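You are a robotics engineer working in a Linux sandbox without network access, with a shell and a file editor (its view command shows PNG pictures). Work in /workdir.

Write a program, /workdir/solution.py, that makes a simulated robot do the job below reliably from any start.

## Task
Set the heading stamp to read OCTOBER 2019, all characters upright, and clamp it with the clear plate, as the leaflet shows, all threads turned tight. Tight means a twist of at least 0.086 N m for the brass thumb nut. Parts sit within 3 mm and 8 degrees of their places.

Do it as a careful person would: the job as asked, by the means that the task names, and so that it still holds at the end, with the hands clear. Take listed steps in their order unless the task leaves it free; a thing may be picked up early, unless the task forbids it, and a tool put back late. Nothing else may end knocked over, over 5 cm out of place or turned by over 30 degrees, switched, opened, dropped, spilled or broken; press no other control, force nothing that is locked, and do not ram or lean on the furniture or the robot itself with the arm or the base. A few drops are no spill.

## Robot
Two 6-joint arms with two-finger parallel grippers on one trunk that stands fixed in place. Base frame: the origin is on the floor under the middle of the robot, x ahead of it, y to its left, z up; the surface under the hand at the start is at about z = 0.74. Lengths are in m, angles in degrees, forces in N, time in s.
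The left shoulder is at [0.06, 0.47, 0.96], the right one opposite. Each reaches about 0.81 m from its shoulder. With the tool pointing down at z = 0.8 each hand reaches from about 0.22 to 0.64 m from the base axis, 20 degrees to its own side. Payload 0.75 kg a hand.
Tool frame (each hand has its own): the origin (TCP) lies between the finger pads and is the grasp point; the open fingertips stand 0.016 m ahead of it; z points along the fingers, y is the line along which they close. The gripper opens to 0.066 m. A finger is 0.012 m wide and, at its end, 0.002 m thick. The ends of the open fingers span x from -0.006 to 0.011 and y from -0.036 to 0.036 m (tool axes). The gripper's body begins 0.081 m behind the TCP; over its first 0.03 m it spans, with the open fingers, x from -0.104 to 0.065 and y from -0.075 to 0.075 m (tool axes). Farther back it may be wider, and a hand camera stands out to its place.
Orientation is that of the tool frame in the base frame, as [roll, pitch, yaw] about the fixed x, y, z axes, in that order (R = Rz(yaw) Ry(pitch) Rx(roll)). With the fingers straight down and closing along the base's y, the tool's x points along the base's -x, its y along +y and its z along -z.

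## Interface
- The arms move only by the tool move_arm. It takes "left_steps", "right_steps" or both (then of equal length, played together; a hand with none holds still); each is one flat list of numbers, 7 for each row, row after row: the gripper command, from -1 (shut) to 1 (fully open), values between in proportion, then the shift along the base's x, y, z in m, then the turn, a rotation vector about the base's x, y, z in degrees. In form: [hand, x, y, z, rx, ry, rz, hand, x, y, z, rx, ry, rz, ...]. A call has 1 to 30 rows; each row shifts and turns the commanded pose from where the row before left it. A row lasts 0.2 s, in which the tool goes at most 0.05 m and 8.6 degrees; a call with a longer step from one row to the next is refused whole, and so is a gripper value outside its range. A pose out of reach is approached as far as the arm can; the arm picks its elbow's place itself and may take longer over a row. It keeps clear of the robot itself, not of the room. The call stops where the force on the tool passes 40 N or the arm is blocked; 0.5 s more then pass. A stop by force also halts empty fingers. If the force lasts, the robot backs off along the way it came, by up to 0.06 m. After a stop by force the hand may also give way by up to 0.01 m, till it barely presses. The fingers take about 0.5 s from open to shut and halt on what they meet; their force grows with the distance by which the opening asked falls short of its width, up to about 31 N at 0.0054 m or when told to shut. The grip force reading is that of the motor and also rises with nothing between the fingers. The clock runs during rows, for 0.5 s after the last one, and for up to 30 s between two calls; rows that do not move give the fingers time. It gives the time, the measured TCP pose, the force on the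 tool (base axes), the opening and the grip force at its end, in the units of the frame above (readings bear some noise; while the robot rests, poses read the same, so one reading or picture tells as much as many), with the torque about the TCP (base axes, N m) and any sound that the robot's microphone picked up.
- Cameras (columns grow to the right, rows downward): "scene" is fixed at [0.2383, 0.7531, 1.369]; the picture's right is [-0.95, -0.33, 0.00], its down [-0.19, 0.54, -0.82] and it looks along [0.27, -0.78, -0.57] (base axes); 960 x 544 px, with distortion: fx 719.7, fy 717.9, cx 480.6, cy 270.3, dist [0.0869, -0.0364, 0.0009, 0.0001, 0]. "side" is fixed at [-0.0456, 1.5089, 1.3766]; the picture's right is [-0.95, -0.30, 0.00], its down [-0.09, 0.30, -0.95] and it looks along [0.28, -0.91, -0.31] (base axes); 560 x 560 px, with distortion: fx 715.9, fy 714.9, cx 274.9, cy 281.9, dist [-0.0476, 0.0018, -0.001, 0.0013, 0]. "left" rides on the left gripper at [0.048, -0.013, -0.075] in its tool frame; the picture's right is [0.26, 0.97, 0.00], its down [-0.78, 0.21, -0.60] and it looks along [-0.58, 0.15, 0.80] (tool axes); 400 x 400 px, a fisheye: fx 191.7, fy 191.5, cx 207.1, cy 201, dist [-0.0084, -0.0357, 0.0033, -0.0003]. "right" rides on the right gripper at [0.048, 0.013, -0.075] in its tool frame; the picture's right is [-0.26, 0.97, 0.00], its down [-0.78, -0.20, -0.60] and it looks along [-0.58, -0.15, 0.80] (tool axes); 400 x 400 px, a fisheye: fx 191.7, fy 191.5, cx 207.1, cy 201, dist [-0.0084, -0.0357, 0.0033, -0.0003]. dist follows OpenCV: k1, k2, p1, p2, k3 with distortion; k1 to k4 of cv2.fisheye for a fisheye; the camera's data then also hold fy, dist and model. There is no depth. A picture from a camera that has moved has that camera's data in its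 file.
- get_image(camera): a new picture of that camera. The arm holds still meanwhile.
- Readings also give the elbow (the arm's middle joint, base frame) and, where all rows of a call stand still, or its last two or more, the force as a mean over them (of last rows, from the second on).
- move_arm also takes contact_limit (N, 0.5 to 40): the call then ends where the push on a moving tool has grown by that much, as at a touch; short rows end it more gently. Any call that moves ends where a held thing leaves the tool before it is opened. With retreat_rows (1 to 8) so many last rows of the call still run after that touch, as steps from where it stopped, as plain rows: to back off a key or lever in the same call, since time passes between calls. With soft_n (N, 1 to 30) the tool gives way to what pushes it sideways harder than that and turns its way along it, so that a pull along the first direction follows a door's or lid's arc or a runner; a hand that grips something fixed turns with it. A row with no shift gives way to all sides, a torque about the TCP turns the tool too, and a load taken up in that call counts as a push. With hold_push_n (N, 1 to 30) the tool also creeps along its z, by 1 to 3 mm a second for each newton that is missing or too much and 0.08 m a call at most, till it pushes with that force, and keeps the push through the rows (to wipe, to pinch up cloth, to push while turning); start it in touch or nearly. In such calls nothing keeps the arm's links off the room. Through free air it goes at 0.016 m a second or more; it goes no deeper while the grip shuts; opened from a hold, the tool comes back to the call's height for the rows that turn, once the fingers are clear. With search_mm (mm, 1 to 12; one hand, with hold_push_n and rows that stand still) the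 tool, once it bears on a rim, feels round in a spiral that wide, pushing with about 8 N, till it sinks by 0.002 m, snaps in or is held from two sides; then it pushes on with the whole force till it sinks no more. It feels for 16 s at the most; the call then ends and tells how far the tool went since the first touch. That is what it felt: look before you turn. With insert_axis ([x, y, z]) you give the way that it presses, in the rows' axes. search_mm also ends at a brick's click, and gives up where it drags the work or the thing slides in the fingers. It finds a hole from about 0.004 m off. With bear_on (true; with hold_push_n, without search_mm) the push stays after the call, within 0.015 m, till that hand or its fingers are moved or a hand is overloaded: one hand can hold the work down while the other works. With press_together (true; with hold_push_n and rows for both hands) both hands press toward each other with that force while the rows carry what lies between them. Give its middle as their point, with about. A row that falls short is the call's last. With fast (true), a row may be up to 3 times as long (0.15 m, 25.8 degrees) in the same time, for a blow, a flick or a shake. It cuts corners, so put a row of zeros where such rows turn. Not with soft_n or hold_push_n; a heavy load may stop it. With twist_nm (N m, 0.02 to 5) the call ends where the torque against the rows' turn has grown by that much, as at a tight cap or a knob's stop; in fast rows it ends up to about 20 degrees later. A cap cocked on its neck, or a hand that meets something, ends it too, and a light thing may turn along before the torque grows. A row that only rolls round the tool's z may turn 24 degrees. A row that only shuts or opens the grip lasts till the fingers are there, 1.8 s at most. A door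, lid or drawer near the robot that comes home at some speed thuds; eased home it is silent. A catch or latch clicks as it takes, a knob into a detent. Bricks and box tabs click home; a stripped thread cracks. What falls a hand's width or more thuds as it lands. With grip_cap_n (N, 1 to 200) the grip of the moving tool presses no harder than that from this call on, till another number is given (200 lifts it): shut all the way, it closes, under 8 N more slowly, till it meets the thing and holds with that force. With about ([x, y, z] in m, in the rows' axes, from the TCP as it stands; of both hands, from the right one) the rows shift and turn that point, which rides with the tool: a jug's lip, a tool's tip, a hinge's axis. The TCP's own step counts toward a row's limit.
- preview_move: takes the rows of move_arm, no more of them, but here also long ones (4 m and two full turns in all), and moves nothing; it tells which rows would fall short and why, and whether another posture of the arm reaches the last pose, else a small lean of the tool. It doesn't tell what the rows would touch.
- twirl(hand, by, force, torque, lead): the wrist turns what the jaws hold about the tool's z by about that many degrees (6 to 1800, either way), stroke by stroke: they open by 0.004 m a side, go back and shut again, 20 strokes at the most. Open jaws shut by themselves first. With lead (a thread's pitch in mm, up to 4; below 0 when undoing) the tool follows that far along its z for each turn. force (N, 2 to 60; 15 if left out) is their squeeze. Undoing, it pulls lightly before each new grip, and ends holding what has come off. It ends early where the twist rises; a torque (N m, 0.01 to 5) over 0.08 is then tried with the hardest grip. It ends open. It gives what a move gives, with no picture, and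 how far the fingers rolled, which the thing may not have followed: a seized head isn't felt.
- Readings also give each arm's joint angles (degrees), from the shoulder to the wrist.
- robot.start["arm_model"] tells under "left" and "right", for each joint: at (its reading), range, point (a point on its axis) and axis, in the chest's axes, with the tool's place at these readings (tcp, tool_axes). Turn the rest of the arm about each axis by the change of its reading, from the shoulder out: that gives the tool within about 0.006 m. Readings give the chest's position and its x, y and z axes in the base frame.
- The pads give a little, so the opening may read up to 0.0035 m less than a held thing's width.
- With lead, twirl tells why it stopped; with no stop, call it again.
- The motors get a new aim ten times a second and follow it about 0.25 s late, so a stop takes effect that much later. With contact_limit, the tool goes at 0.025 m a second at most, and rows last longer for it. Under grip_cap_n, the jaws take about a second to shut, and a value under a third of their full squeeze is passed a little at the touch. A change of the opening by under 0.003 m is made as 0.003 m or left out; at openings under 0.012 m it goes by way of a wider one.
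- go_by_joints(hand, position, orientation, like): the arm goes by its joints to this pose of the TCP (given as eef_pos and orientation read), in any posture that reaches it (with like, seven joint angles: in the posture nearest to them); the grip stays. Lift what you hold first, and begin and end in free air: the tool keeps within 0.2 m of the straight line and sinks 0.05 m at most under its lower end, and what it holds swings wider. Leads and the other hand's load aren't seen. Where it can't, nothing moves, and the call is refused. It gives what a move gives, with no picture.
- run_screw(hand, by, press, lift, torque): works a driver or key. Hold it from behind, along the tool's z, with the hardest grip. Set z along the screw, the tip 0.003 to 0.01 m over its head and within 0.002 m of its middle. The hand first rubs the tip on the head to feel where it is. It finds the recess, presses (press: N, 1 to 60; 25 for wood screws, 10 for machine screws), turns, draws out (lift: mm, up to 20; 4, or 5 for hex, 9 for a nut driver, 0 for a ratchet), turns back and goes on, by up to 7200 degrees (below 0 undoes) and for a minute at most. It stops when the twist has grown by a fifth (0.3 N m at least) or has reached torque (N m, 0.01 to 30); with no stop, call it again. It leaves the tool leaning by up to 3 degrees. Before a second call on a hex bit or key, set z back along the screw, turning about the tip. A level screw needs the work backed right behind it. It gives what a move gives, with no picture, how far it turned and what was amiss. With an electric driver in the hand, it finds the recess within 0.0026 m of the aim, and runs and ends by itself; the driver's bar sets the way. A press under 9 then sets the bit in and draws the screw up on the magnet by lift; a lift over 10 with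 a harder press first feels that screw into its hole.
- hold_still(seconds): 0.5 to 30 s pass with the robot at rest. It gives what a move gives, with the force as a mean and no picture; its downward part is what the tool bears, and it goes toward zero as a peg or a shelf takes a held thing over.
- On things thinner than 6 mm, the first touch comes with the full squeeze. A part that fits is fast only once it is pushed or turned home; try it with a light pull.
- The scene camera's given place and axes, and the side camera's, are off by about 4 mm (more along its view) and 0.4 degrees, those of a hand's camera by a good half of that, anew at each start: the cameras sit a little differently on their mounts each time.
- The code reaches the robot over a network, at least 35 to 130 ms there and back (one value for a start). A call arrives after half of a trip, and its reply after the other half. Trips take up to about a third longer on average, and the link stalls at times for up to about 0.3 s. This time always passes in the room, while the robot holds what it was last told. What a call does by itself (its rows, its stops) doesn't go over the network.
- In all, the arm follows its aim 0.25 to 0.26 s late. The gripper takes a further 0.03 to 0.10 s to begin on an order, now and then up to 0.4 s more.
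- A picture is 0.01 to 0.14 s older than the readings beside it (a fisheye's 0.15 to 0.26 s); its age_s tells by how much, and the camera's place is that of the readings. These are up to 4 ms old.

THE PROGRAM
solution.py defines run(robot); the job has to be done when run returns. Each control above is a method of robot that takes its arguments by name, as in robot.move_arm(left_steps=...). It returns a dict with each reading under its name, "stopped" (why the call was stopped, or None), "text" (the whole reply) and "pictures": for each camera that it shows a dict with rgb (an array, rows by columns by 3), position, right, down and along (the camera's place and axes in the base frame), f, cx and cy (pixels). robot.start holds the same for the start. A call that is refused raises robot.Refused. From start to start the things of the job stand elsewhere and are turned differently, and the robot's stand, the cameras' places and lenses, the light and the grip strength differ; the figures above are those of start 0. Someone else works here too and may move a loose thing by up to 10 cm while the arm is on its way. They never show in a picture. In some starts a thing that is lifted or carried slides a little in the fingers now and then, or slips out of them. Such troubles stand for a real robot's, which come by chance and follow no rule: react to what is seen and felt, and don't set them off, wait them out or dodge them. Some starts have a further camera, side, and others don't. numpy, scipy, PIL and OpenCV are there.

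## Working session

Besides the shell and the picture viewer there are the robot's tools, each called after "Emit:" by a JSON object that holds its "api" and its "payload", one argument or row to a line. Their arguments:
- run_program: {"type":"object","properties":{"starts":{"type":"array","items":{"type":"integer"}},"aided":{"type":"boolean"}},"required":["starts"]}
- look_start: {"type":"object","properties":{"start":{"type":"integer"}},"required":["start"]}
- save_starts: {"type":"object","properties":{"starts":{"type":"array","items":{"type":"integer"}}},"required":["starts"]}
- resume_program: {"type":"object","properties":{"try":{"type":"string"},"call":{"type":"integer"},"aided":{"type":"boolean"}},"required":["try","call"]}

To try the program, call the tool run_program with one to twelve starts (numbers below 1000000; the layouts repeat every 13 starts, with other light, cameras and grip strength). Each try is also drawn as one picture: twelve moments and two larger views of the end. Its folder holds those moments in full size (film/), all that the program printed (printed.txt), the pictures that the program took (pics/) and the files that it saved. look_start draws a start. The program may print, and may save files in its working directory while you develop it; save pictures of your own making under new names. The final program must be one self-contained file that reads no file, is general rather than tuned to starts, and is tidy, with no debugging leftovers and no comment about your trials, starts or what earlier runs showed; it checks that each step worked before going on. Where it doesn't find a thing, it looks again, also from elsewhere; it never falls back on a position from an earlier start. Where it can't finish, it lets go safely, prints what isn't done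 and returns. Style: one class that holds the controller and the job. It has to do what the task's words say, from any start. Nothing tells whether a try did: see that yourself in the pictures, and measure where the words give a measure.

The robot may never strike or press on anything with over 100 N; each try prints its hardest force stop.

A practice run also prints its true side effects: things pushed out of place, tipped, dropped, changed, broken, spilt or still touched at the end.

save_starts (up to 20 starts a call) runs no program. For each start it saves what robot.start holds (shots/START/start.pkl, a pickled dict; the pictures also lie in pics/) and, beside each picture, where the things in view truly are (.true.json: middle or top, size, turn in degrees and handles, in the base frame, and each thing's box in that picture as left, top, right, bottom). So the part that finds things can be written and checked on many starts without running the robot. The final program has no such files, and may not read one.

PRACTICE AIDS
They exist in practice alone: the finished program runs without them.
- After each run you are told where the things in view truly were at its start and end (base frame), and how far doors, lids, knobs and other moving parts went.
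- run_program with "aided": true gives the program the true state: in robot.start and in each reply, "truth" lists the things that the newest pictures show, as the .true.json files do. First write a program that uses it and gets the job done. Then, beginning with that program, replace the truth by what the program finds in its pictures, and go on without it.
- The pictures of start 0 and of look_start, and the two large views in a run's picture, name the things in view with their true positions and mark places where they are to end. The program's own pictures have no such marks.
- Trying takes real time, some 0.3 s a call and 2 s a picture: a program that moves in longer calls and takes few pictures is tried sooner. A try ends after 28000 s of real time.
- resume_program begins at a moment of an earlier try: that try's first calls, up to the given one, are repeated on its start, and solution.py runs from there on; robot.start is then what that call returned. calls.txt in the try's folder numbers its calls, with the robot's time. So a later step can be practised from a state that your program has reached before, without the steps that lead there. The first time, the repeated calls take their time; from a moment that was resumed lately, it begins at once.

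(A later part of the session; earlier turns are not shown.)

Emit:
{"api": "run_program", "payload": {
  "starts": [13,15,16,18,19,20,21,22,23,24,25],
  "aided": true
}}

```text
start 13: the program ran to its end; ended at 184 s after 206 calls; force stops 0; side effects: none; picture: runs/007_start13/film.png
truly, at the start (base frame, m): stamp frame middle [0.324, -0.175, 0.765], turned -116.0 degrees; letter o peg middle [0.549, 0.023, 0.756], turned -18.0 degrees; letter c peg middle [0.443, 0.036, 0.756], turned 69.0 degrees; letter t peg middle [0.538, 0.298, 0.756], turned -125.0 degrees; letter o peg middle [0.417, 0.164, 0.756], turned -120.0 degrees; letter b peg middle [0.38, 0.113, 0.756], turned -128.0 degrees; letter e peg middle [0.665, 0.231, 0.756], turned 143.0 degrees; letter r peg middle [0.681, 0.324, 0.756], turned -52.0 degrees; figure two peg middle [0.519, -0.029, 0.756], turned -91.0 degrees; figure zero peg middle [0.453, -0.058, 0.756], turned 158.0 degrees; figure one peg middle [0.372, -0.342, 0.756], turned 42.0 degrees; figure nine peg middle [0.61, -0.235, 0.756], turned 119.0 degrees; clear clamp plate middle [0.607, -0.063, 0.753], turned 92.0 degrees; brass thumb nut middle [0.5, -0.173, 0.747], turned -3.0 degrees; brass thumb nut middle [0.691, -0.216, 0.747], turned 139.0 degrees; figure eight peg middle [0.551, -0.243, 0.764], turned -90.0 degrees
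truly, at the end (base frame, m): stamp frame middle [0.324, -0.175, 0.765], turned -116.0 degrees; letter o peg middle [0.549, 0.023, 0.756], turned -18.0 degrees; letter c peg middle [0.443, 0.036, 0.756], turned 69.0 degrees; letter t peg middle [0.538, 0.298, 0.756], turned -125.0 degrees; letter o peg middle [0.417, 0.164, 0.756], turned -120.0 degrees; letter b peg middle [0.38, 0.113, 0.756], turned -128.0 degrees; letter e peg middle [0.665, 0.231, 0.756], turned 143.0 degrees; letter r peg middle [0.681, 0.324, 0.756], turned -52.0 degrees; figure two peg middle [0.519, -0.029, 0.756], turned -91.0 degrees; figure zero peg middle [0.453, -0.058, 0.756], turned 158.0 degrees; figure one peg middle [0.372, -0.342, 0.756], turned 42.0 degrees; figure nine peg middle [0.61, -0.235, 0.756], turned 119.0 degrees; clear clamp plate middle [0.607, -0.063, 0.753], turned 92.0 degrees; brass thumb nut middle [0.5, -0.173, 0.747], turned -3.0 degrees; brass thumb nut middle [0.691, -0.216, 0.747], turned 139.0 degrees; figure three peg middle [0.551, -0.327, 0.764], turned 180.0 degrees
unsettled [ 0.7 -1.7  9.4]
unsettled [ 2.  -0.8  8.6]
unsettled [ 0.1 -1.1 -0.3]
[7, 3, 3, 12, 2, 4, 12, 3, 2, 9, 1, 9, 11, 1, 3, 12, 9, 3, 3, 2, 4]

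start 15: the program ran to its end; ended at 206 s after 230 calls; force stops 0; side effects: none; picture: runs/007_start15/film.png
truly, at the start (base frame, m): stamp frame middle [0.48, -0.02, 0.765], turned -90.0 degrees; letter o peg middle [0.63, 0.215, 0.756], turned -91.0 degrees; letter c peg middle [0.376, 0.037, 0.756], turned 179.0 degrees; letter t peg middle [0.369, -0.031, 0.756], turned -174.0 degrees; letter o peg middle [0.348, -0.085, 0.756], turned -102.0 degrees; letter b peg middle [0.643, 0.181, 0.756], turned 167.0 degrees; letter e peg middle [0.353, 0.09, 0.756], turned 36.0 degrees; letter r peg middle [0.559, 0.092, 0.756], turned -68.0 degrees; figure two peg middle [0.302, -0.047, 0.756], turned -175.0 degrees; figure zero peg middle [0.61, -0.241, 0.756], turned -33.0 degrees; figure one peg middle [0.561, -0.372, 0.756], turned -176.0 degrees; figure nine peg middle [0.553, -0.259, 0.756], turned 141.0 degrees; clear clamp plate middle [0.609, -0.046, 0.753], turned -69.0 degrees; brass thumb nut middle [0.365, -0.267, 0.747], turned -121.0 degrees; brass thumb nut middle [0.565, -0.181, 0.747], turned 94.0 degrees; figure eight peg middle [0.501, -0.193, 0.764], turned -90.0 degrees
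truly, at the end (base frame, m): stamp frame middle [0.48, -0.02, 0.765], turned -90.0 degrees; letter o peg middle [0.63, 0.215, 0.756], turned -91.0 degrees; letter c peg middle [0.376, 0.037, 0.756], turned 179.0 degrees; letter t peg middle [0.369, -0.031, 0.756], turned -174.0 degrees; letter o peg middle [0.348, -0.085, 0.756], turned -102.0 degrees; letter b peg middle [0.643, 0.181, 0.756], turned 167.0 degrees; letter e peg middle [0.353, 0.09, 0.756], turned 36.0 degrees; letter r peg middle [0.559, 0.092, 0.756], turned -68.0 degrees; figure two peg middle [0.302, -0.047, 0.756], turned -175.0 degrees; figure zero peg middle [0.61, -0.241, 0.756], turned -33.0 degrees; figure one peg middle [0.561, -0.372, 0.756], turned -176.0 degrees; figure nine peg middle [0.553, -0.259, 0.756], turned 141.0 degrees; clear clamp plate middle [0.609, -0.046, 0.753], turned -69.0 degrees; brass thumb nut middle [0.365, -0.267, 0.747], turned -121.0 degrees; brass thumb nut middle [0.565, -0.181, 0.747], turned 94.0 degrees; figure three peg middle [0.501, -0.277, 0.764], turned 180.0 degrees
unsettled [ 1.1 -1.1  0.3]
unsettled [-0.7 -1.1 -1.1]
unsettled [0.6 0.6 1.6]
unsettled [ 0.1  0.3 -2.3]
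[12, 8, 1, 3, 8, 12, 4, 2, 11, 12, 8, 4, 5, 4, 9, 8, 12, 4, 2, 7, 3]

start 16: the program ran to its end; ended at 196 s after 211 calls; force stops 0; side effects: none; picture: runs/007_start16/film.png
truly, at the start (base frame, m): stamp frame middle [0.368, -0.105, 0.765], turned 172.0 degrees; letter o peg middle [0.363, 0.151, 0.756], turned -128.0 degrees; letter c peg middle [0.575, 0.335, 0.756], turned -6.0 degrees; letter t peg middle [0.324, 0.062, 0.756], turned 154.0 degrees; letter o peg middle [0.478, 0.067, 0.756], turned 63.0 degrees; letter b peg middle [0.661, 0.248, 0.756], turned -125.0 degrees; letter e peg middle [0.512, 0.334, 0.756], turned 9.0 degrees; letter r peg middle [0.431, 0.046, 0.756], turned 59.0 degrees; figure two peg middle [0.315, -0.191, 0.756], turned -169.0 degrees; figure zero peg middle [0.511, -0.35, 0.756], turned -129.0 degrees; figure one peg middle [0.568, -0.365, 0.756], turned 104.0 degrees; figure nine peg middle [0.588, -0.242, 0.756], turned 122.0 degrees; clear clamp plate middle [0.579, -0.017, 0.753], turned 75.0 degrees; brass thumb nut middle [0.593, -0.176, 0.747], turned 21.0 degrees; brass thumb nut middle [0.676, -0.334, 0.747], turned 14.0 degrees; figure eight peg middle [0.501, -0.193, 0.764], turned -90.0 degrees
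truly, at the end (base frame, m): stamp frame middle [0.368, -0.105, 0.765], turned 172.0 degrees; letter o peg middle [0.363, 0.151, 0.756], turned -128.0 degrees; letter c peg middle [0.575, 0.335, 0.756], turned -6.0 degrees; letter t peg middle [0.324, 0.062, 0.756], turned 154.0 degrees; letter o peg middle [0.478, 0.067, 0.756], turned 63.0 degrees; letter b peg middle [0.661, 0.248, 0.756], turned -125.0 degrees; letter e peg middle [0.512, 0.334, 0.756], turned 9.0 degrees; letter r peg middle [0.431, 0.046, 0.756], turned 59.0 degrees; figure two peg middle [0.315, -0.191, 0.756], turned -169.0 degrees; figure zero peg middle [0.511, -0.35, 0.756], turned -129.0 degrees; figure one peg middle [0.568, -0.365, 0.756], turned 104.0 degrees; figure nine peg middle [0.588, -0.242, 0.756], turned 122.0 degrees; clear clamp plate middle [0.579, -0.017, 0.753], turned 75.0 degrees; brass thumb nut middle [0.593, -0.176, 0.747], turned 21.0 degrees; brass thumb nut middle [0.676, -0.334, 0.747], turned 14.0 degrees; figure three peg middle [0.501, -0.277, 0.764], turned -180.0 degrees
unsettled [-1.2  0.4 -1.3]
unsettled [ 0.3 -0.1  1.5]
unsettled [-0.5  1.2  1.1]
[12, 7, 4, 12, 12, 5, 2, 5, 2, 8, 8, 7, 4, 8, 2, 6, 2, 4, 2, 6, 2]

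start 18: the program ran to its end; ended at 189 s after 207 calls; force stops 0; side effects: none; picture: runs/007_start18/film.png
truly, at the start (base frame, m): stamp frame middle [0.482, -0.125, 0.765], turned -90.0 degrees; letter o peg middle [0.428, 0.092, 0.756], turned -137.0 degrees; letter c peg middle [0.695, 0.188, 0.756], turned -159.0 degrees; letter t peg middle [0.361, -0.311, 0.756], turned 146.0 degrees; letter o peg middle [0.647, -0.184, 0.756], turned -86.0 degrees; letter b peg middle [0.591, -0.106, 0.756], turned -72.0 degrees; letter e peg middle [0.431, 0.234, 0.756], turned -11.0 degrees; letter r peg middle [0.567, -0.044, 0.756], turned -81.0 degrees; figure two peg middle [0.613, -0.461, 0.756], turned 42.0 degrees; figure zero peg middle [0.665, -0.254, 0.756], turned -117.0 degrees; figure one peg middle [0.407, -0.443, 0.756], turned -44.0 degrees; figure nine peg middle [0.393, -0.407, 0.756], turned -176.0 degrees; clear clamp plate middle [0.358, -0.131, 0.753], turned -71.0 degrees; brass thumb nut middle [0.553, -0.155, 0.747], turned 150.0 degrees; brass thumb nut middle [0.623, -0.309, 0.747], turned 146.0 degrees; figure three peg middle [0.501, -0.377, 0.764], turned 180.0 degrees
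truly, at the end (base frame, m): stamp frame middle [0.482, -0.125, 0.765], turned -90.0 degrees; letter o peg middle [0.428, 0.092, 0.756], turned -137.0 degrees; letter c peg middle [0.695, 0.188, 0.756], turned -159.0 degrees; letter t peg middle [0.361, -0.311, 0.756], turned 146.0 degrees; letter o peg middle [0.647, -0.184, 0.756], turned -86.0 degrees; letter b peg middle [0.591, -0.106, 0.756], turned -72.0 degrees; letter e peg middle [0.431, 0.234, 0.756], turned -11.0 degrees; letter r peg middle [0.567, -0.044, 0.756], turned -81.0 degrees; figure two peg middle [0.613, -0.461, 0.756], turned 42.0 degrees; figure zero peg middle [0.665, -0.254, 0.756], turned -117.0 degrees; figure one peg middle [0.407, -0.443, 0.756], turned -44.0 degrees; figure nine peg middle [0.393, -0.407, 0.756], turned -176.0 degrees; clear clamp plate middle [0.358, -0.131, 0.753], turned -71.0 degrees; brass thumb nut middle [0.553, -0.155, 0.747], turned 150.0 degrees; brass thumb nut middle [0.623, -0.309, 0.747], turned 146.0 degrees; figure three peg middle [0.501, -0.377, 0.764], turned 180.0 degrees
unsettled [-1.1  0.  -2.6]
[2, 12, 8, 1, 4, 5, 1, 4, 5, 7, 4, 2, 5, 6, 5, 5, 12, 10, 3, 7, 10]

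start 19: the program ran to its end; ended at 200 s after 204 calls; force stops 0; side effects: none; picture: runs/007_start19/film.png
truly, at the start (base frame, m): stamp frame middle [0.419, -0.084, 0.765], turned -17.0 degrees; letter o peg middle [0.675, 0.146, 0.756], turned 31.0 degrees; letter c peg middle [0.408, 0.044, 0.756], turned -149.0 degrees; letter t peg middle [0.4, 0.004, 0.756], turned -166.0 degrees; letter o peg middle [0.374, 0.229, 0.756], turned -147.0 degrees; letter b peg middle [0.501, 0.276, 0.756], turned -162.0 degrees; letter e peg middle [0.576, 0.276, 0.756], turned -125.0 degrees; letter r peg middle [0.609, 0.313, 0.756], turned 165.0 degrees; figure two peg middle [0.636, -0.365, 0.756], turned -82.0 degrees; figure zero peg middle [0.558, -0.3, 0.756], turned 151.0 degrees; figure one peg middle [0.495, -0.187, 0.756], turned -127.0 degrees; figure nine peg middle [0.398, -0.233, 0.756], turned -51.0 degrees; clear clamp plate middle [0.575, -0.054, 0.753], turned -95.0 degrees; brass thumb nut middle [0.477, -0.416, 0.747], turned 20.0 degrees; brass thumb nut middle [0.292, -0.379, 0.747], turned 125.0 degrees; figure eight peg middle [0.501, -0.243, 0.764], turned -90.0 degrees
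truly, at the end (base frame, m): stamp frame middle [0.419, -0.084, 0.765], turned -17.0 degrees; letter o peg middle [0.675, 0.146, 0.756], turned 31.0 degrees; letter c peg middle [0.408, 0.044, 0.756], turned -149.0 degrees; letter t peg middle [0.4, 0.004, 0.756], turned -166.0 degrees; letter o peg middle [0.374, 0.229, 0.756], turned -147.0 degrees; letter b peg middle [0.501, 0.276, 0.756], turned -162.0 degrees; letter e peg middle [0.576, 0.276, 0.756], turned -125.0 degrees; letter r peg middle [0.609, 0.313, 0.756], turned 165.0 degrees; figure two peg middle [0.636, -0.365, 0.756], turned -82.0 degrees; figure zero peg middle [0.558, -0.3, 0.756], turned 151.0 degrees; figure one peg middle [0.495, -0.187, 0.756], turned -127.0 degrees; figure nine peg middle [0.398, -0.233, 0.756], turned -51.0 degrees; clear clamp plate middle [0.575, -0.054, 0.753], turned -95.0 degrees; brass thumb nut middle [0.477, -0.416, 0.747], turned 20.0 degrees; brass thumb nut middle [0.292, -0.379, 0.747], turned 125.0 degrees; figure three peg middle [0.501, -0.327, 0.764], turned 180.0 degrees
unsettled [-0.3  0.7 -5.6]
unsettled [-1.7 -0.5 -4.4]
unsettled [-0.9  0.2 -2.1]
[5, 3, 3, 4, 12, 12, 12, 2, 1, 4, 4, 5, 3, 4, 5, 2, 8, 5, 7, 11, 3]

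start 20: the program ran to its end; ended at 189 s after 206 calls; force stops 0; side effects: none; picture: runs/007_start20/film.png
truly, at the start (base frame, m): stamp frame middle [0.505, -0.109, 0.765], turned -92.0 degrees; letter o peg middle [0.672, -0.074, 0.756], turned 75.0 degrees; letter c peg middle [0.397, -0.128, 0.756], turned -133.0 degrees; letter t peg middle [0.677, -0.168, 0.756], turned 61.0 degrees; letter o peg middle [0.359, 0.279, 0.756], turned -86.0 degrees; letter b peg middle [0.423, -0.085, 0.756], turned 54.0 degrees; letter e peg middle [0.388, 0.103, 0.756], turned -93.0 degrees; letter r peg middle [0.397, 0.003, 0.756], turned -174.0 degrees; figure two peg middle [0.326, -0.146, 0.756], turned -60.0 degrees; figure zero peg middle [0.413, -0.223, 0.756], turned 66.0 degrees; figure one peg middle [0.572, -0.363, 0.756], turned -46.0 degrees; figure nine peg middle [0.545, -0.495, 0.756], turned -97.0 degrees; clear clamp plate middle [0.595, -0.12, 0.753], turned -90.0 degrees; brass thumb nut middle [0.631, -0.302, 0.747], turned -10.0 degrees; brass thumb nut middle [0.619, -0.45, 0.747], turned -70.0 degrees; letter m peg middle [0.478, 0.053, 0.764], turned -90.0 degrees
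truly, at the end (base frame, m): stamp frame middle [0.505, -0.109, 0.765], turned -92.0 degrees; letter o peg middle [0.672, -0.074, 0.756], turned 75.0 degrees; letter c peg middle [0.397, -0.128, 0.756], turned -133.0 degrees; letter t peg middle [0.677, -0.168, 0.756], turned 61.0 degrees; letter o peg middle [0.359, 0.279, 0.756], turned -86.0 degrees; letter b peg middle [0.423, -0.085, 0.756], turned 54.0 degrees; letter e peg middle [0.388, 0.103, 0.756], turned -93.0 degrees; letter r peg middle [0.397, 0.003, 0.756], turned -174.0 degrees; figure two peg middle [0.326, -0.146, 0.756], turned -60.0 degrees; figure zero peg middle [0.413, -0.223, 0.756], turned 66.0 degrees; figure one peg middle [0.572, -0.363, 0.756], turned -46.0 degrees; figure nine peg middle [0.545, -0.495, 0.756], turned -97.0 degrees; clear clamp plate middle [0.595, -0.12, 0.753], turned -90.0 degrees; brass thumb nut middle [0.631, -0.302, 0.747], turned -10.0 degrees; brass thumb nut middle [0.619, -0.45, 0.747], turned -70.0 degrees; figure three peg middle [0.501, -0.377, 0.764], turned 180.0 degrees
unsettled [0.3 1.5 0.8]
unsettled [ 1.5 -0.8  1. ]
unsettled [ 0.3 -1.  -0.6]
[1, 4, 12, 4, 6, 3, 2, 2, 2, 2, 11, 9, 5, 0, 12, 8, 5, 12, 9, 10]

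start 21: the program ran to its end; ended at 201 s after 212 calls; force stops 0; side effects: none; picture: runs/007_start21/film.png
truly, at the start (base frame, m): stamp frame middle [0.435, -0.097, 0.765], turned -8.0 degrees; letter o peg middle [0.473, 0.251, 0.756], turned -129.0 degrees; letter c peg middle [0.326, 0.133, 0.756], turned 6.0 degrees; letter t peg middle [0.513, 0.215, 0.756], turned 150.0 degrees; letter o peg middle [0.604, 0.13, 0.756], turned 35.0 degrees; letter b peg middle [0.426, 0.069, 0.756], turned -120.0 degrees; letter e peg middle [0.343, -0.009, 0.756], turned -155.0 degrees; letter r peg middle [0.653, -0.044, 0.756], turned -11.0 degrees; figure two peg middle [0.625, -0.284, 0.756], turned 86.0 degrees; figure zero peg middle [0.385, -0.341, 0.756], turned -146.0 degrees; figure one peg middle [0.642, -0.413, 0.756], turned -151.0 degrees; figure nine peg middle [0.491, -0.178, 0.756], turned -77.0 degrees; clear clamp plate middle [0.593, -0.153, 0.753], turned -90.0 degrees; brass thumb nut middle [0.458, -0.456, 0.747], turned -81.0 degrees; brass thumb nut middle [0.555, -0.356, 0.747], turned 171.0 degrees; letter m peg middle [0.478, 0.053, 0.764], turned -90.0 degrees
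truly, at the end (base frame, m): stamp frame middle [0.435, -0.097, 0.765], turned -8.0 degrees; letter o peg middle [0.473, 0.251, 0.756], turned -129.0 degrees; letter c peg middle [0.326, 0.133, 0.756], turned 6.0 degrees; letter t peg middle [0.513, 0.215, 0.756], turned 150.0 degrees; letter o peg middle [0.604, 0.13, 0.756], turned 35.0 degrees; letter b peg middle [0.426, 0.069, 0.756], turned -120.0 degrees; letter e peg middle [0.343, -0.009, 0.756], turned -155.0 degrees; letter r peg middle [0.653, -0.044, 0.756], turned -11.0 degrees; figure two peg middle [0.625, -0.284, 0.756], turned 86.0 degrees; figure zero peg middle [0.385, -0.341, 0.756], turned -146.0 degrees; figure one peg middle [0.642, -0.413, 0.756], turned -151.0 degrees; figure nine peg middle [0.491, -0.178, 0.756], turned -77.0 degrees; clear clamp plate middle [0.593, -0.153, 0.753], turned -90.0 degrees; brass thumb nut middle [0.458, -0.456, 0.747], turned -81.0 degrees; brass thumb nut middle [0.555, -0.356, 0.747], turned 171.0 degrees; figure three peg middle [0.501, -0.377, 0.764], turned 180.0 degrees
unsettled [-0.2  0.7  1.3]
unsettled [-0.2 -0.8 -9.5]
[12, 10, 2, 6, 4, 4, 2, 7, 12, 9, 3, 8, 7, 3, 8, 4, 3, 3, 11, 7]

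start 22: the program ran to its end; ended at 198 s after 202 calls; force stops 0; side effects: none; picture: runs/007_start22/film.png
truly, at the start (base frame, m): stamp frame middle [0.411, -0.089, 0.765], turned 11.0 degrees; letter o peg middle [0.394, 0.039, 0.756], turned 89.0 degrees; letter c peg middle [0.337, 0.159, 0.756], turned 40.0 degrees; letter t peg middle [0.325, 0.044, 0.756], turned 178.0 degrees; letter o peg middle [0.405, -0.012, 0.756], turned -82.0 degrees; letter b peg middle [0.627, 0.277, 0.756], turned -157.0 degrees; letter e peg middle [0.647, 0.182, 0.756], turned 91.0 degrees; letter r peg middle [0.7, 0.197, 0.756], turned -1.0 degrees; figure two peg middle [0.673, -0.284, 0.756], turned -74.0 degrees; figure zero peg middle [0.32, -0.249, 0.756], turned 82.0 degrees; figure one peg middle [0.478, 0.02, 0.756], turned -13.0 degrees; figure nine peg middle [0.347, -0.194, 0.756], turned -131.0 degrees; clear clamp plate middle [0.568, -0.055, 0.753], turned -86.0 degrees; brass thumb nut middle [0.63, -0.077, 0.747], turned 174.0 degrees; brass thumb nut middle [0.603, -0.301, 0.747], turned -164.0 degrees; letter m peg middle [0.478, 0.153, 0.764], turned -90.0 degrees
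truly, at the end (base frame, m): stamp frame middle [0.411, -0.089, 0.765], turned 11.0 degrees; letter o peg middle [0.394, 0.039, 0.756], turned 89.0 degrees; letter c peg middle [0.337, 0.159, 0.756], turned 40.0 degrees; letter t peg middle [0.325, 0.044, 0.756], turned 178.0 degrees; letter o peg middle [0.405, -0.012, 0.756], turned -82.0 degrees; letter b peg middle [0.627, 0.277, 0.756], turned -157.0 degrees; letter e peg middle [0.647, 0.182, 0.756], turned 91.0 degrees; letter r peg middle [0.7, 0.197, 0.756], turned -1.0 degrees; figure two peg middle [0.673, -0.284, 0.756], turned -74.0 degrees; figure zero peg middle [0.32, -0.249, 0.756], turned 82.0 degrees; figure one peg middle [0.478, 0.02, 0.756], turned -13.0 degrees; figure nine peg middle [0.347, -0.194, 0.756], turned -131.0 degrees; clear clamp plate middle [0.568, -0.055, 0.753], turned -86.0 degrees; brass thumb nut middle [0.63, -0.077, 0.747], turned 174.0 degrees; brass thumb nut middle [0.603, -0.301, 0.747], turned -164.0 degrees; figure three peg middle [0.501, -0.277, 0.764], turned 180.0 degrees
[2, 3, 4, 7, 0, 6, 4, 6, 11, 2, 1, 8, 4, 5, 12, 5, 4, 6, 2, 8, 11]

start 23: the program ran to its end; ended at 209 s after 215 calls; force stops 0; side effects: none; picture: runs/007_start23/film.png
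truly, at the start (base frame, m): stamp frame middle [0.494, -0.018, 0.765], turned -88.0 degrees; letter o peg middle [0.641, -0.051, 0.756], turned -2.0 degrees; letter c peg middle [0.325, -0.034, 0.756], turned -148.0 degrees; letter t peg middle [0.456, 0.358, 0.756], turned -74.0 degrees; letter o peg middle [0.406, -0.11, 0.756], turned -164.0 degrees; letter b peg middle [0.314, 0.115, 0.756], turned 72.0 degrees; letter e peg middle [0.61, 0.254, 0.756], turned 43.0 degrees; letter r peg middle [0.516, 0.335, 0.756], turned 102.0 degrees; figure two peg middle [0.617, -0.234, 0.756], turned 58.0 degrees; figure zero peg middle [0.352, -0.117, 0.756], turned 146.0 degrees; figure one peg middle [0.556, -0.14, 0.756], turned -89.0 degrees; figure nine peg middle [0.578, -0.207, 0.756], turned -40.0 degrees; clear clamp plate middle [0.637, 0.092, 0.753], turned -90.0 degrees; brass thumb nut middle [0.597, -0.335, 0.747], turned -67.0 degrees; brass thumb nut middle [0.417, -0.02, 0.747], turned 107.0 degrees; letter v peg middle [0.52, 0.216, 0.764], turned 0.0 degrees
truly, at the end (base frame, m): stamp frame middle [0.494, -0.018, 0.765], turned -88.0 degrees; letter o peg middle [0.641, -0.051, 0.756], turned -2.0 degrees; letter c peg middle [0.325, -0.034, 0.756], turned -148.0 degrees; letter t peg middle [0.456, 0.358, 0.756], turned -74.0 degrees; letter o peg middle [0.406, -0.11, 0.756], turned -164.0 degrees; letter b peg middle [0.314, 0.115, 0.756], turned 72.0 degrees; letter e peg middle [0.61, 0.254, 0.756], turned 43.0 degrees; letter r peg middle [0.516, 0.335, 0.756], turned 102.0 degrees; figure two peg middle [0.617, -0.234, 0.756], turned 58.0 degrees; figure zero peg middle [0.352, -0.117, 0.756], turned 146.0 degrees; figure one peg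 middle [0.556, -0.14, 0.756], turned -89.0 degrees; figure nine peg middle [0.578, -0.207, 0.756], turned -40.0 degrees; clear clamp plate middle [0.637, 0.092, 0.753], turned -90.0 degrees; brass thumb nut middle [0.597, -0.335, 0.747], turned -67.0 degrees; brass thumb nut middle [0.417, -0.02, 0.747], turned 107.0 degrees; figure three peg middle [0.501, -0.277, 0.764], turned 180.0 degrees
unsettled [0.7 0.1 1.5]
[3, 12, 6, 2, 12, 5, 2, 10, 6, 12, 7, 6, 4, 2, 4, 5, 1, 5, 8, 3, 9]

start 24: the program ran to its end; ended at 175 s after 189 calls; force stops 0; side effects: none; picture: runs/007_start24/film.png
truly, at the start (base frame, m): stamp frame middle [0.405, -0.11, 0.765], turned -39.0 degrees; letter o peg middle [0.355, 0.055, 0.756], turned 94.0 degrees; letter c peg middle [0.565, -0.054, 0.756], turned 23.0 degrees; letter t peg middle [0.595, 0.056, 0.756], turned -9.0 degrees; letter o peg middle [0.396, 0.024, 0.756], turned -86.0 degrees; letter b peg middle [0.472, 0.211, 0.756], turned -92.0 degrees; letter e peg middle [0.374, 0.106, 0.756], turned -103.0 degrees; letter r peg middle [0.622, 0.007, 0.756], turned -33.0 degrees; figure two peg middle [0.612, -0.455, 0.756], turned -106.0 degrees; figure zero peg middle [0.352, -0.232, 0.756], turned -11.0 degrees; figure one peg middle [0.535, -0.14, 0.756], turned -2.0 degrees; figure nine peg middle [0.305, -0.411, 0.756], turned 150.0 degrees; clear clamp plate middle [0.652, -0.17, 0.753], turned -91.0 degrees; brass thumb nut middle [0.572, -0.108, 0.747], turned 22.0 degrees; brass thumb nut middle [0.576, -0.332, 0.747], turned 31.0 degrees; letter m peg middle [0.478, 0.053, 0.764], turned -90.0 degrees
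truly, at the end (base frame, m): stamp frame middle [0.405, -0.11, 0.765], turned -39.0 degrees; letter o peg middle [0.355, 0.055, 0.756], turned 94.0 degrees; letter c peg middle [0.565, -0.054, 0.756], turned 23.0 degrees; letter t peg middle [0.595, 0.056, 0.756], turned -9.0 degrees; letter o peg middle [0.396, 0.024, 0.756], turned -86.0 degrees; letter b peg middle [0.472, 0.211, 0.756], turned -92.0 degrees; letter e peg middle [0.374, 0.106, 0.756], turned -103.0 degrees; letter r peg middle [0.622, 0.007, 0.756], turned -33.0 degrees; figure two peg middle [0.612, -0.455, 0.756], turned -106.0 degrees; figure zero peg middle [0.352, -0.232, 0.756], turned -11.0 degrees; figure one peg middle [0.535, -0.14, 0.756], turned -2.0 degrees; figure nine peg middle [0.305, -0.411, 0.756], turned 150.0 degrees; clear clamp plate middle [0.652, -0.17, 0.753], turned -91.0 degrees; brass thumb nut middle [0.572, -0.108, 0.747], turned 22.0 degrees; brass thumb nut middle [0.576, -0.332, 0.747], turned 31.0 degrees; figure three peg middle [0.501, -0.377, 0.764], turned -180.0 degrees
unsettled [-0.6  0.6  1.2]
unsettled [-0.2  1.   1.1]
[6, 6, 0, 5, 6, 4, 6, 9, 12, 4, 2, 4, 12, 7, 1, 2, 3, 6, 5, 2]

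start 25: the program ran to its end; ended at 239 s after 256 calls; force stops 0; side effects: none; picture: runs/007_start25/film.png
truly, at the start (base frame, m): stamp frame middle [0.367, -0.054, 0.765], turned -117.0 degrees; letter o peg middle [0.514, 0.071, 0.748], turned 89.0 degrees; letter c peg middle [0.639, 0.017, 0.756], turned -132.0 degrees; letter t peg middle [0.639, -0.182, 0.756], turned -108.0 degrees; letter o peg middle [0.475, 0.052, 0.756], turned 44.0 degrees; letter b peg middle [0.308, 0.139, 0.756], turned -86.0 degrees; letter e peg middle [0.475, 0.351, 0.756], turned -89.0 degrees; letter r peg middle [0.268, 0.107, 0.756], turned -67.0 degrees; figure two peg middle [0.509, -0.129, 0.756], turned -180.0 degrees; figure zero peg middle [0.385, -0.344, 0.756], turned 43.0 degrees; figure one peg middle [0.394, -0.211, 0.756], turned 105.0 degrees; figure nine peg middle [0.298, -0.19, 0.756], turned -96.0 degrees; clear clamp plate middle [0.58, -0.015, 0.753], turned -88.0 degrees; brass thumb nut middle [0.56, -0.275, 0.747], turned -110.0 degrees; brass thumb nut middle [0.316, -0.268, 0.747], turned -146.0 degrees; figure eight peg middle [0.501, -0.193, 0.764], turned -90.0 degrees
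truly, at the end (base frame, m): stamp frame middle [0.367, -0.054, 0.765], turned -117.0 degrees; letter o peg middle [0.514, 0.071, 0.748], turned 89.0 degrees; letter c peg middle [0.639, 0.017, 0.756], turned -132.0 degrees; letter t peg middle [0.639, -0.182, 0.756], turned -108.0 degrees; letter o peg middle [0.475, 0.052, 0.756], turned 44.0 degrees; letter b peg middle [0.308, 0.139, 0.756], turned -86.0 degrees; letter e peg middle [0.475, 0.351, 0.756], turned -89.0 degrees; letter r peg middle [0.268, 0.107, 0.756], turned -67.0 degrees; figure two peg middle [0.509, -0.129, 0.756], turned -180.0 degrees; figure zero peg middle [0.385, -0.344, 0.756], turned 43.0 degrees; figure one peg middle [0.394, -0.211, 0.756], turned 105.0 degrees; figure nine peg middle [0.298, -0.19, 0.756], turned -96.0 degrees; clear clamp plate middle [0.58, -0.015, 0.753], turned -88.0 degrees; brass thumb nut middle [0.56, -0.275, 0.747], turned -110.0 degrees; brass thumb nut middle [0.316, -0.268, 0.747], turned -146.0 degrees; figure three peg middle [0.501, -0.277, 0.764], turned 180.0 degrees
unsettled [-3.7  1.8 -6.3]
unsettled [-0.9 -0.1  0.5]
unsettled [ 0.7  0.1 -2. ]
unsettled [-1.  -0.7 -3.2]
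unsettled [ 0.4 -1.   0.9]
unsettled [-0.5  1.1  0.4]
[2, 11, 9, 12, 12, 5, 4, 4, 11, 4, 12, 11, 7, 1, 12, 12, 2, 4, 6, 12, 10]
```

```bash
cd /workdir; tail -n 3 runs/007*/printed.txt | cut -c1-150
```

```text
==> runs/007_start13/printed.txt <==
unsettled [ 2.  -0.8  8.6]
unsettled [ 0.1 -1.1 -0.3]
[7, 3, 3, 12, 2, 4, 12, 3, 2, 9, 1, 9, 11, 1, 3, 12, 9, 3, 3, 2, 4]

==> runs/007_start15/printed.txt <==
unsettled [0.6 0.6 1.6]
unsettled [ 0.1  0.3 -2.3]
[12, 8, 1, 3, 8, 12, 4, 2, 11, 12, 8, 4, 5, 4, 9, 8, 12, 4, 2, 7, 3]

==> runs/007_start16/printed.txt <==
unsettled [ 0.3 -0.1  1.5]
unsettled [-0.5  1.2  1.1]
[12, 7, 4, 12, 12, 5, 2, 5, 2, 8, 8, 7, 4, 8, 2, 6, 2, 4, 2, 6, 2]

==> runs/007_start18/printed.txt <==
unsettled [-1.1  0.  -2.6]
[2, 12, 8, 1, 4, 5, 1, 4, 5, 7, 4, 2, 5, 6, 5, 5, 12, 10, 3, 7, 10]

==> runs/007_start19/printed.txt <==
unsettled [-1.7 -0.5 -4.4]
unsettled [-0.9  0.2 -2.1]
[5, 3, 3, 4, 12, 12, 12, 2, 1, 4, 4, 5, 3, 4, 5, 2, 8, 5, 7, 11, 3]

==> runs/007_start20/printed.txt <==
unsettled [ 1.5 -0.8  1. ]
unsettled [ 0.3 -1.  -0.6]
[1, 4, 12, 4, 6, 3, 2, 2, 2, 2, 11, 9, 5, 0, 12, 8, 5, 12, 9, 10]

==> runs/007_start21/printed.txt <==
unsettled [-0.2  0.7  1.3]
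unsettled [-0.2 -0.8 -9.5]
[12, 10, 2, 6, 4, 4, 2, 7, 12, 9, 3, 8, 7, 3, 8, 4, 3, 3, 11, 7]

==> runs/007_start22/printed.txt <==
[2, 3, 4, 7, 0, 6, 4, 6, 11, 2, 1, 8, 4, 5, 12, 5, 4, 6, 2, 8, 11]

==> runs/007_start23/printed.txt <==
unsettled [0.7 0.1 1.5]
[3, 12, 6, 2, 12, 5, 2, 10, 6, 12, 7, 6, 4, 2, 4, 5, 1, 5, 8, 3, 9]

==> runs/007_start24/printed.txt <==
unsettled [-0.6  0.6  1.2]
unsettled [-0.2  1.   1.1]
[6, 6, 0, 5, 6, 4, 6, 9, 12, 4, 2, 4, 12, 7, 1, 2, 3, 6, 5, 2]

==> runs/007_start25/printed.txt <==
unsettled [ 0.4 -1.   0.9]
unsettled [-0.5  1.1  0.4]
[2, 11, 9, 12, 12, 5, 4, 4, 11, 4, 12, 11, 7, 1, 12, 12, 2, 4, 6, 12, 10]
```

```bash
cd /workdir; ls; ls src runs; wc -l src/*; cat src/a_base.py
```

```text
body.py
cam.py
fit1.py
fit2.py
fit3.py
kin.py
pics
runs
shots
solution.py
src
start0
view
runs:
002_start0
003_start0
004_start0
005_start0
006_start1
006_start4
007_start13
007_start15
007_start16
007_start18
007_start19
007_start20
007_start21
007_start22
007_start23
007_start24
007_start25

src:
a_base.py
dev_collect.py
m_motion.py
  180 src/a_base.py
   40 src/dev_collect.py
  145 src/m_motion.py
  365 total
"""Sets the heading stamp to OCTOBER 2019 and clamps it with the clear plate."""
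import itertools
from types import SimpleNamespace

import cv2
import numpy as np
from scipy import ndimage, optimize
from scipy.spatial.transform import Rotation

deg = np.radians
UP = np.array([0.0, 0.0, 1.0])
HANDS = ("left", "right")

# The arms (m, rad).
UPPER_ARM = np.array([0.05955, 0.0, 0.3])
FOREARM, WRIST_TO_TCP = 0.3, 0.1997
FLANGE = np.array([[0.0, 0, 1], [0, 1, 0], [-1, 0, 0]])
JOINT_LOW = deg([-100, -100, -85, -100, 12, -170])
JOINT_HIGH = deg([100, 68, 85, 100, 120, 170])
WRIST_REACH = 0.598
SLIDING_LEAD = deg([0.03, 0.68, 0.42, 0.12, 0.15, 0.10])  # how far a joint trails its aim
STICKING_LEAD = deg([0.45, 1.25, 0.95, 0.60, 0.70, 0.55])
FULL_OPENING = 0.066
TABLE = 0.74


# ---------------------------------------------------------------- geometry

def spin(vector):
    return Rotation.from_rotvec(vector).as_matrix()


def spin_of(matrix):
    return Rotation.from_matrix(matrix).as_rotvec()


def about(axis, angle):
    """Rotation about the x (0), y (1) or z (2) axis."""
    i, j = (axis + 1) % 3, (axis + 2) % 3
    matrix = np.eye(3)
    matrix[i, i] = matrix[j, j] = np.cos(angle)
    matrix[j, i] = np.sin(angle)
    matrix[i, j] = -matrix[j, i]
    return matrix


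def pose(position, rotation=None):
    matrix = np.eye(4)
    matrix[:3, 3] = position
    if rotation is not None:
        matrix[:3, :3] = rotation
    return matrix


def nudge(six):
    """The pose of a shift and a rotation vector."""
    return pose(six[:3], spin(six[3:]))


def standing(xy, yaw=0.0, z=TABLE):
    return pose([xy[0], xy[1], z], about(2, yaw))


def inverse(matrix):
    return pose(-matrix[:3, :3].T @ matrix[:3, 3], matrix[:3, :3].T)


def apply(matrix, points):
    return np.asarray(points, float) @ matrix[:3, :3].T + matrix[:3, 3]


def shifted(matrix, shift):
    return pose(matrix[:3, 3] + shift, matrix[:3, :3])


def yaw_of(matrix):
    return np.arctan2(matrix[1, 0] - matrix[0, 1], matrix[0, 0] + matrix[1, 1])


def wrap(angle, period=2 * np.pi):
    return (angle + period / 2) % period - period / 2


def bearing(vector):
    return np.arctan2(vector[1], vector[0])


def norm(vector):
    return np.linalg.norm(vector, axis=-1)


def unit(vector):
    return vector / (norm(vector)[..., None] + 1e-12)


def pointing(heading, lean=0.0):
    """Fingers down, leaning toward the heading; the hand camera is on the side away from it."""
    return about(2, heading) @ about(1, -lean) @ np.diag([-1.0, 1, -1])


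def forward(shoulder, q):
    """The tool's pose at these joint angles."""
    upper = about(2, q[0]) @ about(1, q[1])
    fore = upper @ about(1, q[2])
    hand = fore @ about(0, q[3]) @ about(1, q[4]) @ about(0, q[5])
    tcp = shoulder + upper @ UPPER_ARM + fore[:, 0] * FOREARM + hand[:, 0] * WRIST_TO_TCP
    return pose(tcp, hand @ FLANGE)


def backward(shoulder, tool):
    """The joint angles for a tool pose (elbow up), and the wrist's distance from the shoulder."""
    wrist = tool[:3, 3] - tool[:3, 2] * WRIST_TO_TCP - shoulder
    out, distance, upper = np.hypot(*wrist[:2]), norm(wrist), norm(UPPER_ARM)
    cosine = (upper ** 2 + distance ** 2 - FOREARM ** 2) / (2 * upper * distance)
    rise = np.arctan2(wrist[2], out) + np.arccos(np.clip(cosine, -1, 1))
    fall = np.arctan2(upper * np.sin(rise) - wrist[2], out - upper * np.cos(rise))
    q0, q1 = bearing(wrist), np.arctan2(UPPER_ARM[2], UPPER_ARM[0]) - rise
    m = (about(2, q0) @ about(1, fall)).T @ tool[:3, :3] @ FLANGE.T
    q = [q0, q1, fall - q1, np.arctan2(m[1, 0], -m[2, 0]), np.arccos(np.clip(m[0, 0], -1, 1)),
         np.arctan2(m[0, 1], m[0, 2])]
    return np.array(q), distance


# ---------------------------------------------------------------- cameras

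def make_view(picture):
    axes = np.array([picture["right"], picture["down"], picture["along"]], float).T
    return SimpleNamespace(
        rgb=np.asarray(picture["rgb"], np.float32)[..., :3],
        pose=pose(picture["position"], Rotation.from_matrix(axes).as_matrix()),
        focal=np.array([picture["f"], picture.get("fy", picture["f"])]),
        centre=np.array([picture["cx"], picture["cy"]]),
        dist=np.r_[picture.get("dist", []), np.zeros(5)][:5],
        fisheye=picture.get("model") == "fisheye")


def project(view, points, camera=None):
    """The pixels at which points show, as seen from the view's own or another camera pose."""
    camera = view.pose if camera is None else camera
    x, y, z = np.moveaxis((np.asarray(points) - camera[:3, 3]) @ camera[:3, :3], -1, 0)
    k = view.dist
    if view.fisheye:
        radius = np.hypot(x, y) + 1e-12
        angle = np.minimum(np.arctan2(radius, z), 1.5)
        a2 = angle * angle
        scale = angle * (1 + a2 * (k[0] + a2 * (k[1] + a2 * (k[2] + a2 * k[3])))) / radius
        x, y = x * scale, y * scale
    else:
        x, y = x / np.maximum(z, 1e-3), y / np.maximum(z, 1e-3)
        r2 = np.minimum(x * x + y * y, 1.6)
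        scale = 1 + r2 * (k[0] + r2 * (k[1] + r2 * k[4]))
        x, y = (x * scale + 2 * k[2] * x * y + k[3] * (r2 + 2 * x * x),
                y * scale + 2 * k[3] * x * y + k[2] * (r2 + 2 * y * y))
    return np.stack([x, y], -1) * view.focal + view.centre


def rays(view, pixels):
    """Unit directions through pixels, in the camera's axes."""
    flat = ((np.asarray(pixels, float) - view.centre) / view.focal).reshape(-1, 1, 2)
    if view.fisheye:
        flat = cv2.fisheye.undistortPoints(flat, np.eye(3), view.dist[:4])
    else:
        flat = cv2.undistortPoints(flat, np.eye(3), view.dist)
    directions = unit(np.c_[flat.reshape(-1, 2), np.ones(len(flat))])
    return directions.reshape(np.shape(pixels)[:-1] + (3,))


def on_level(camera, directions, z):
    """Where rays from a camera meet the level z."""
    directions = directions @ camera[:3, :3].T
    return camera[:3, 3] + directions * ((z - camera[2, 3]) / np.minimum(directions[..., 2], -1e-3))[..., None]


def sample(image, pixels, mode=cv2.INTER_LINEAR):
    """Image values at a list or a grid of pixels."""
    grid = np.asarray(pixels, np.float32)
    if grid.ndim == 2:
        return cv2.remap(image, grid[None], None, mode)[0]
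    return cv2.remap(image, grid, None, mode)
```

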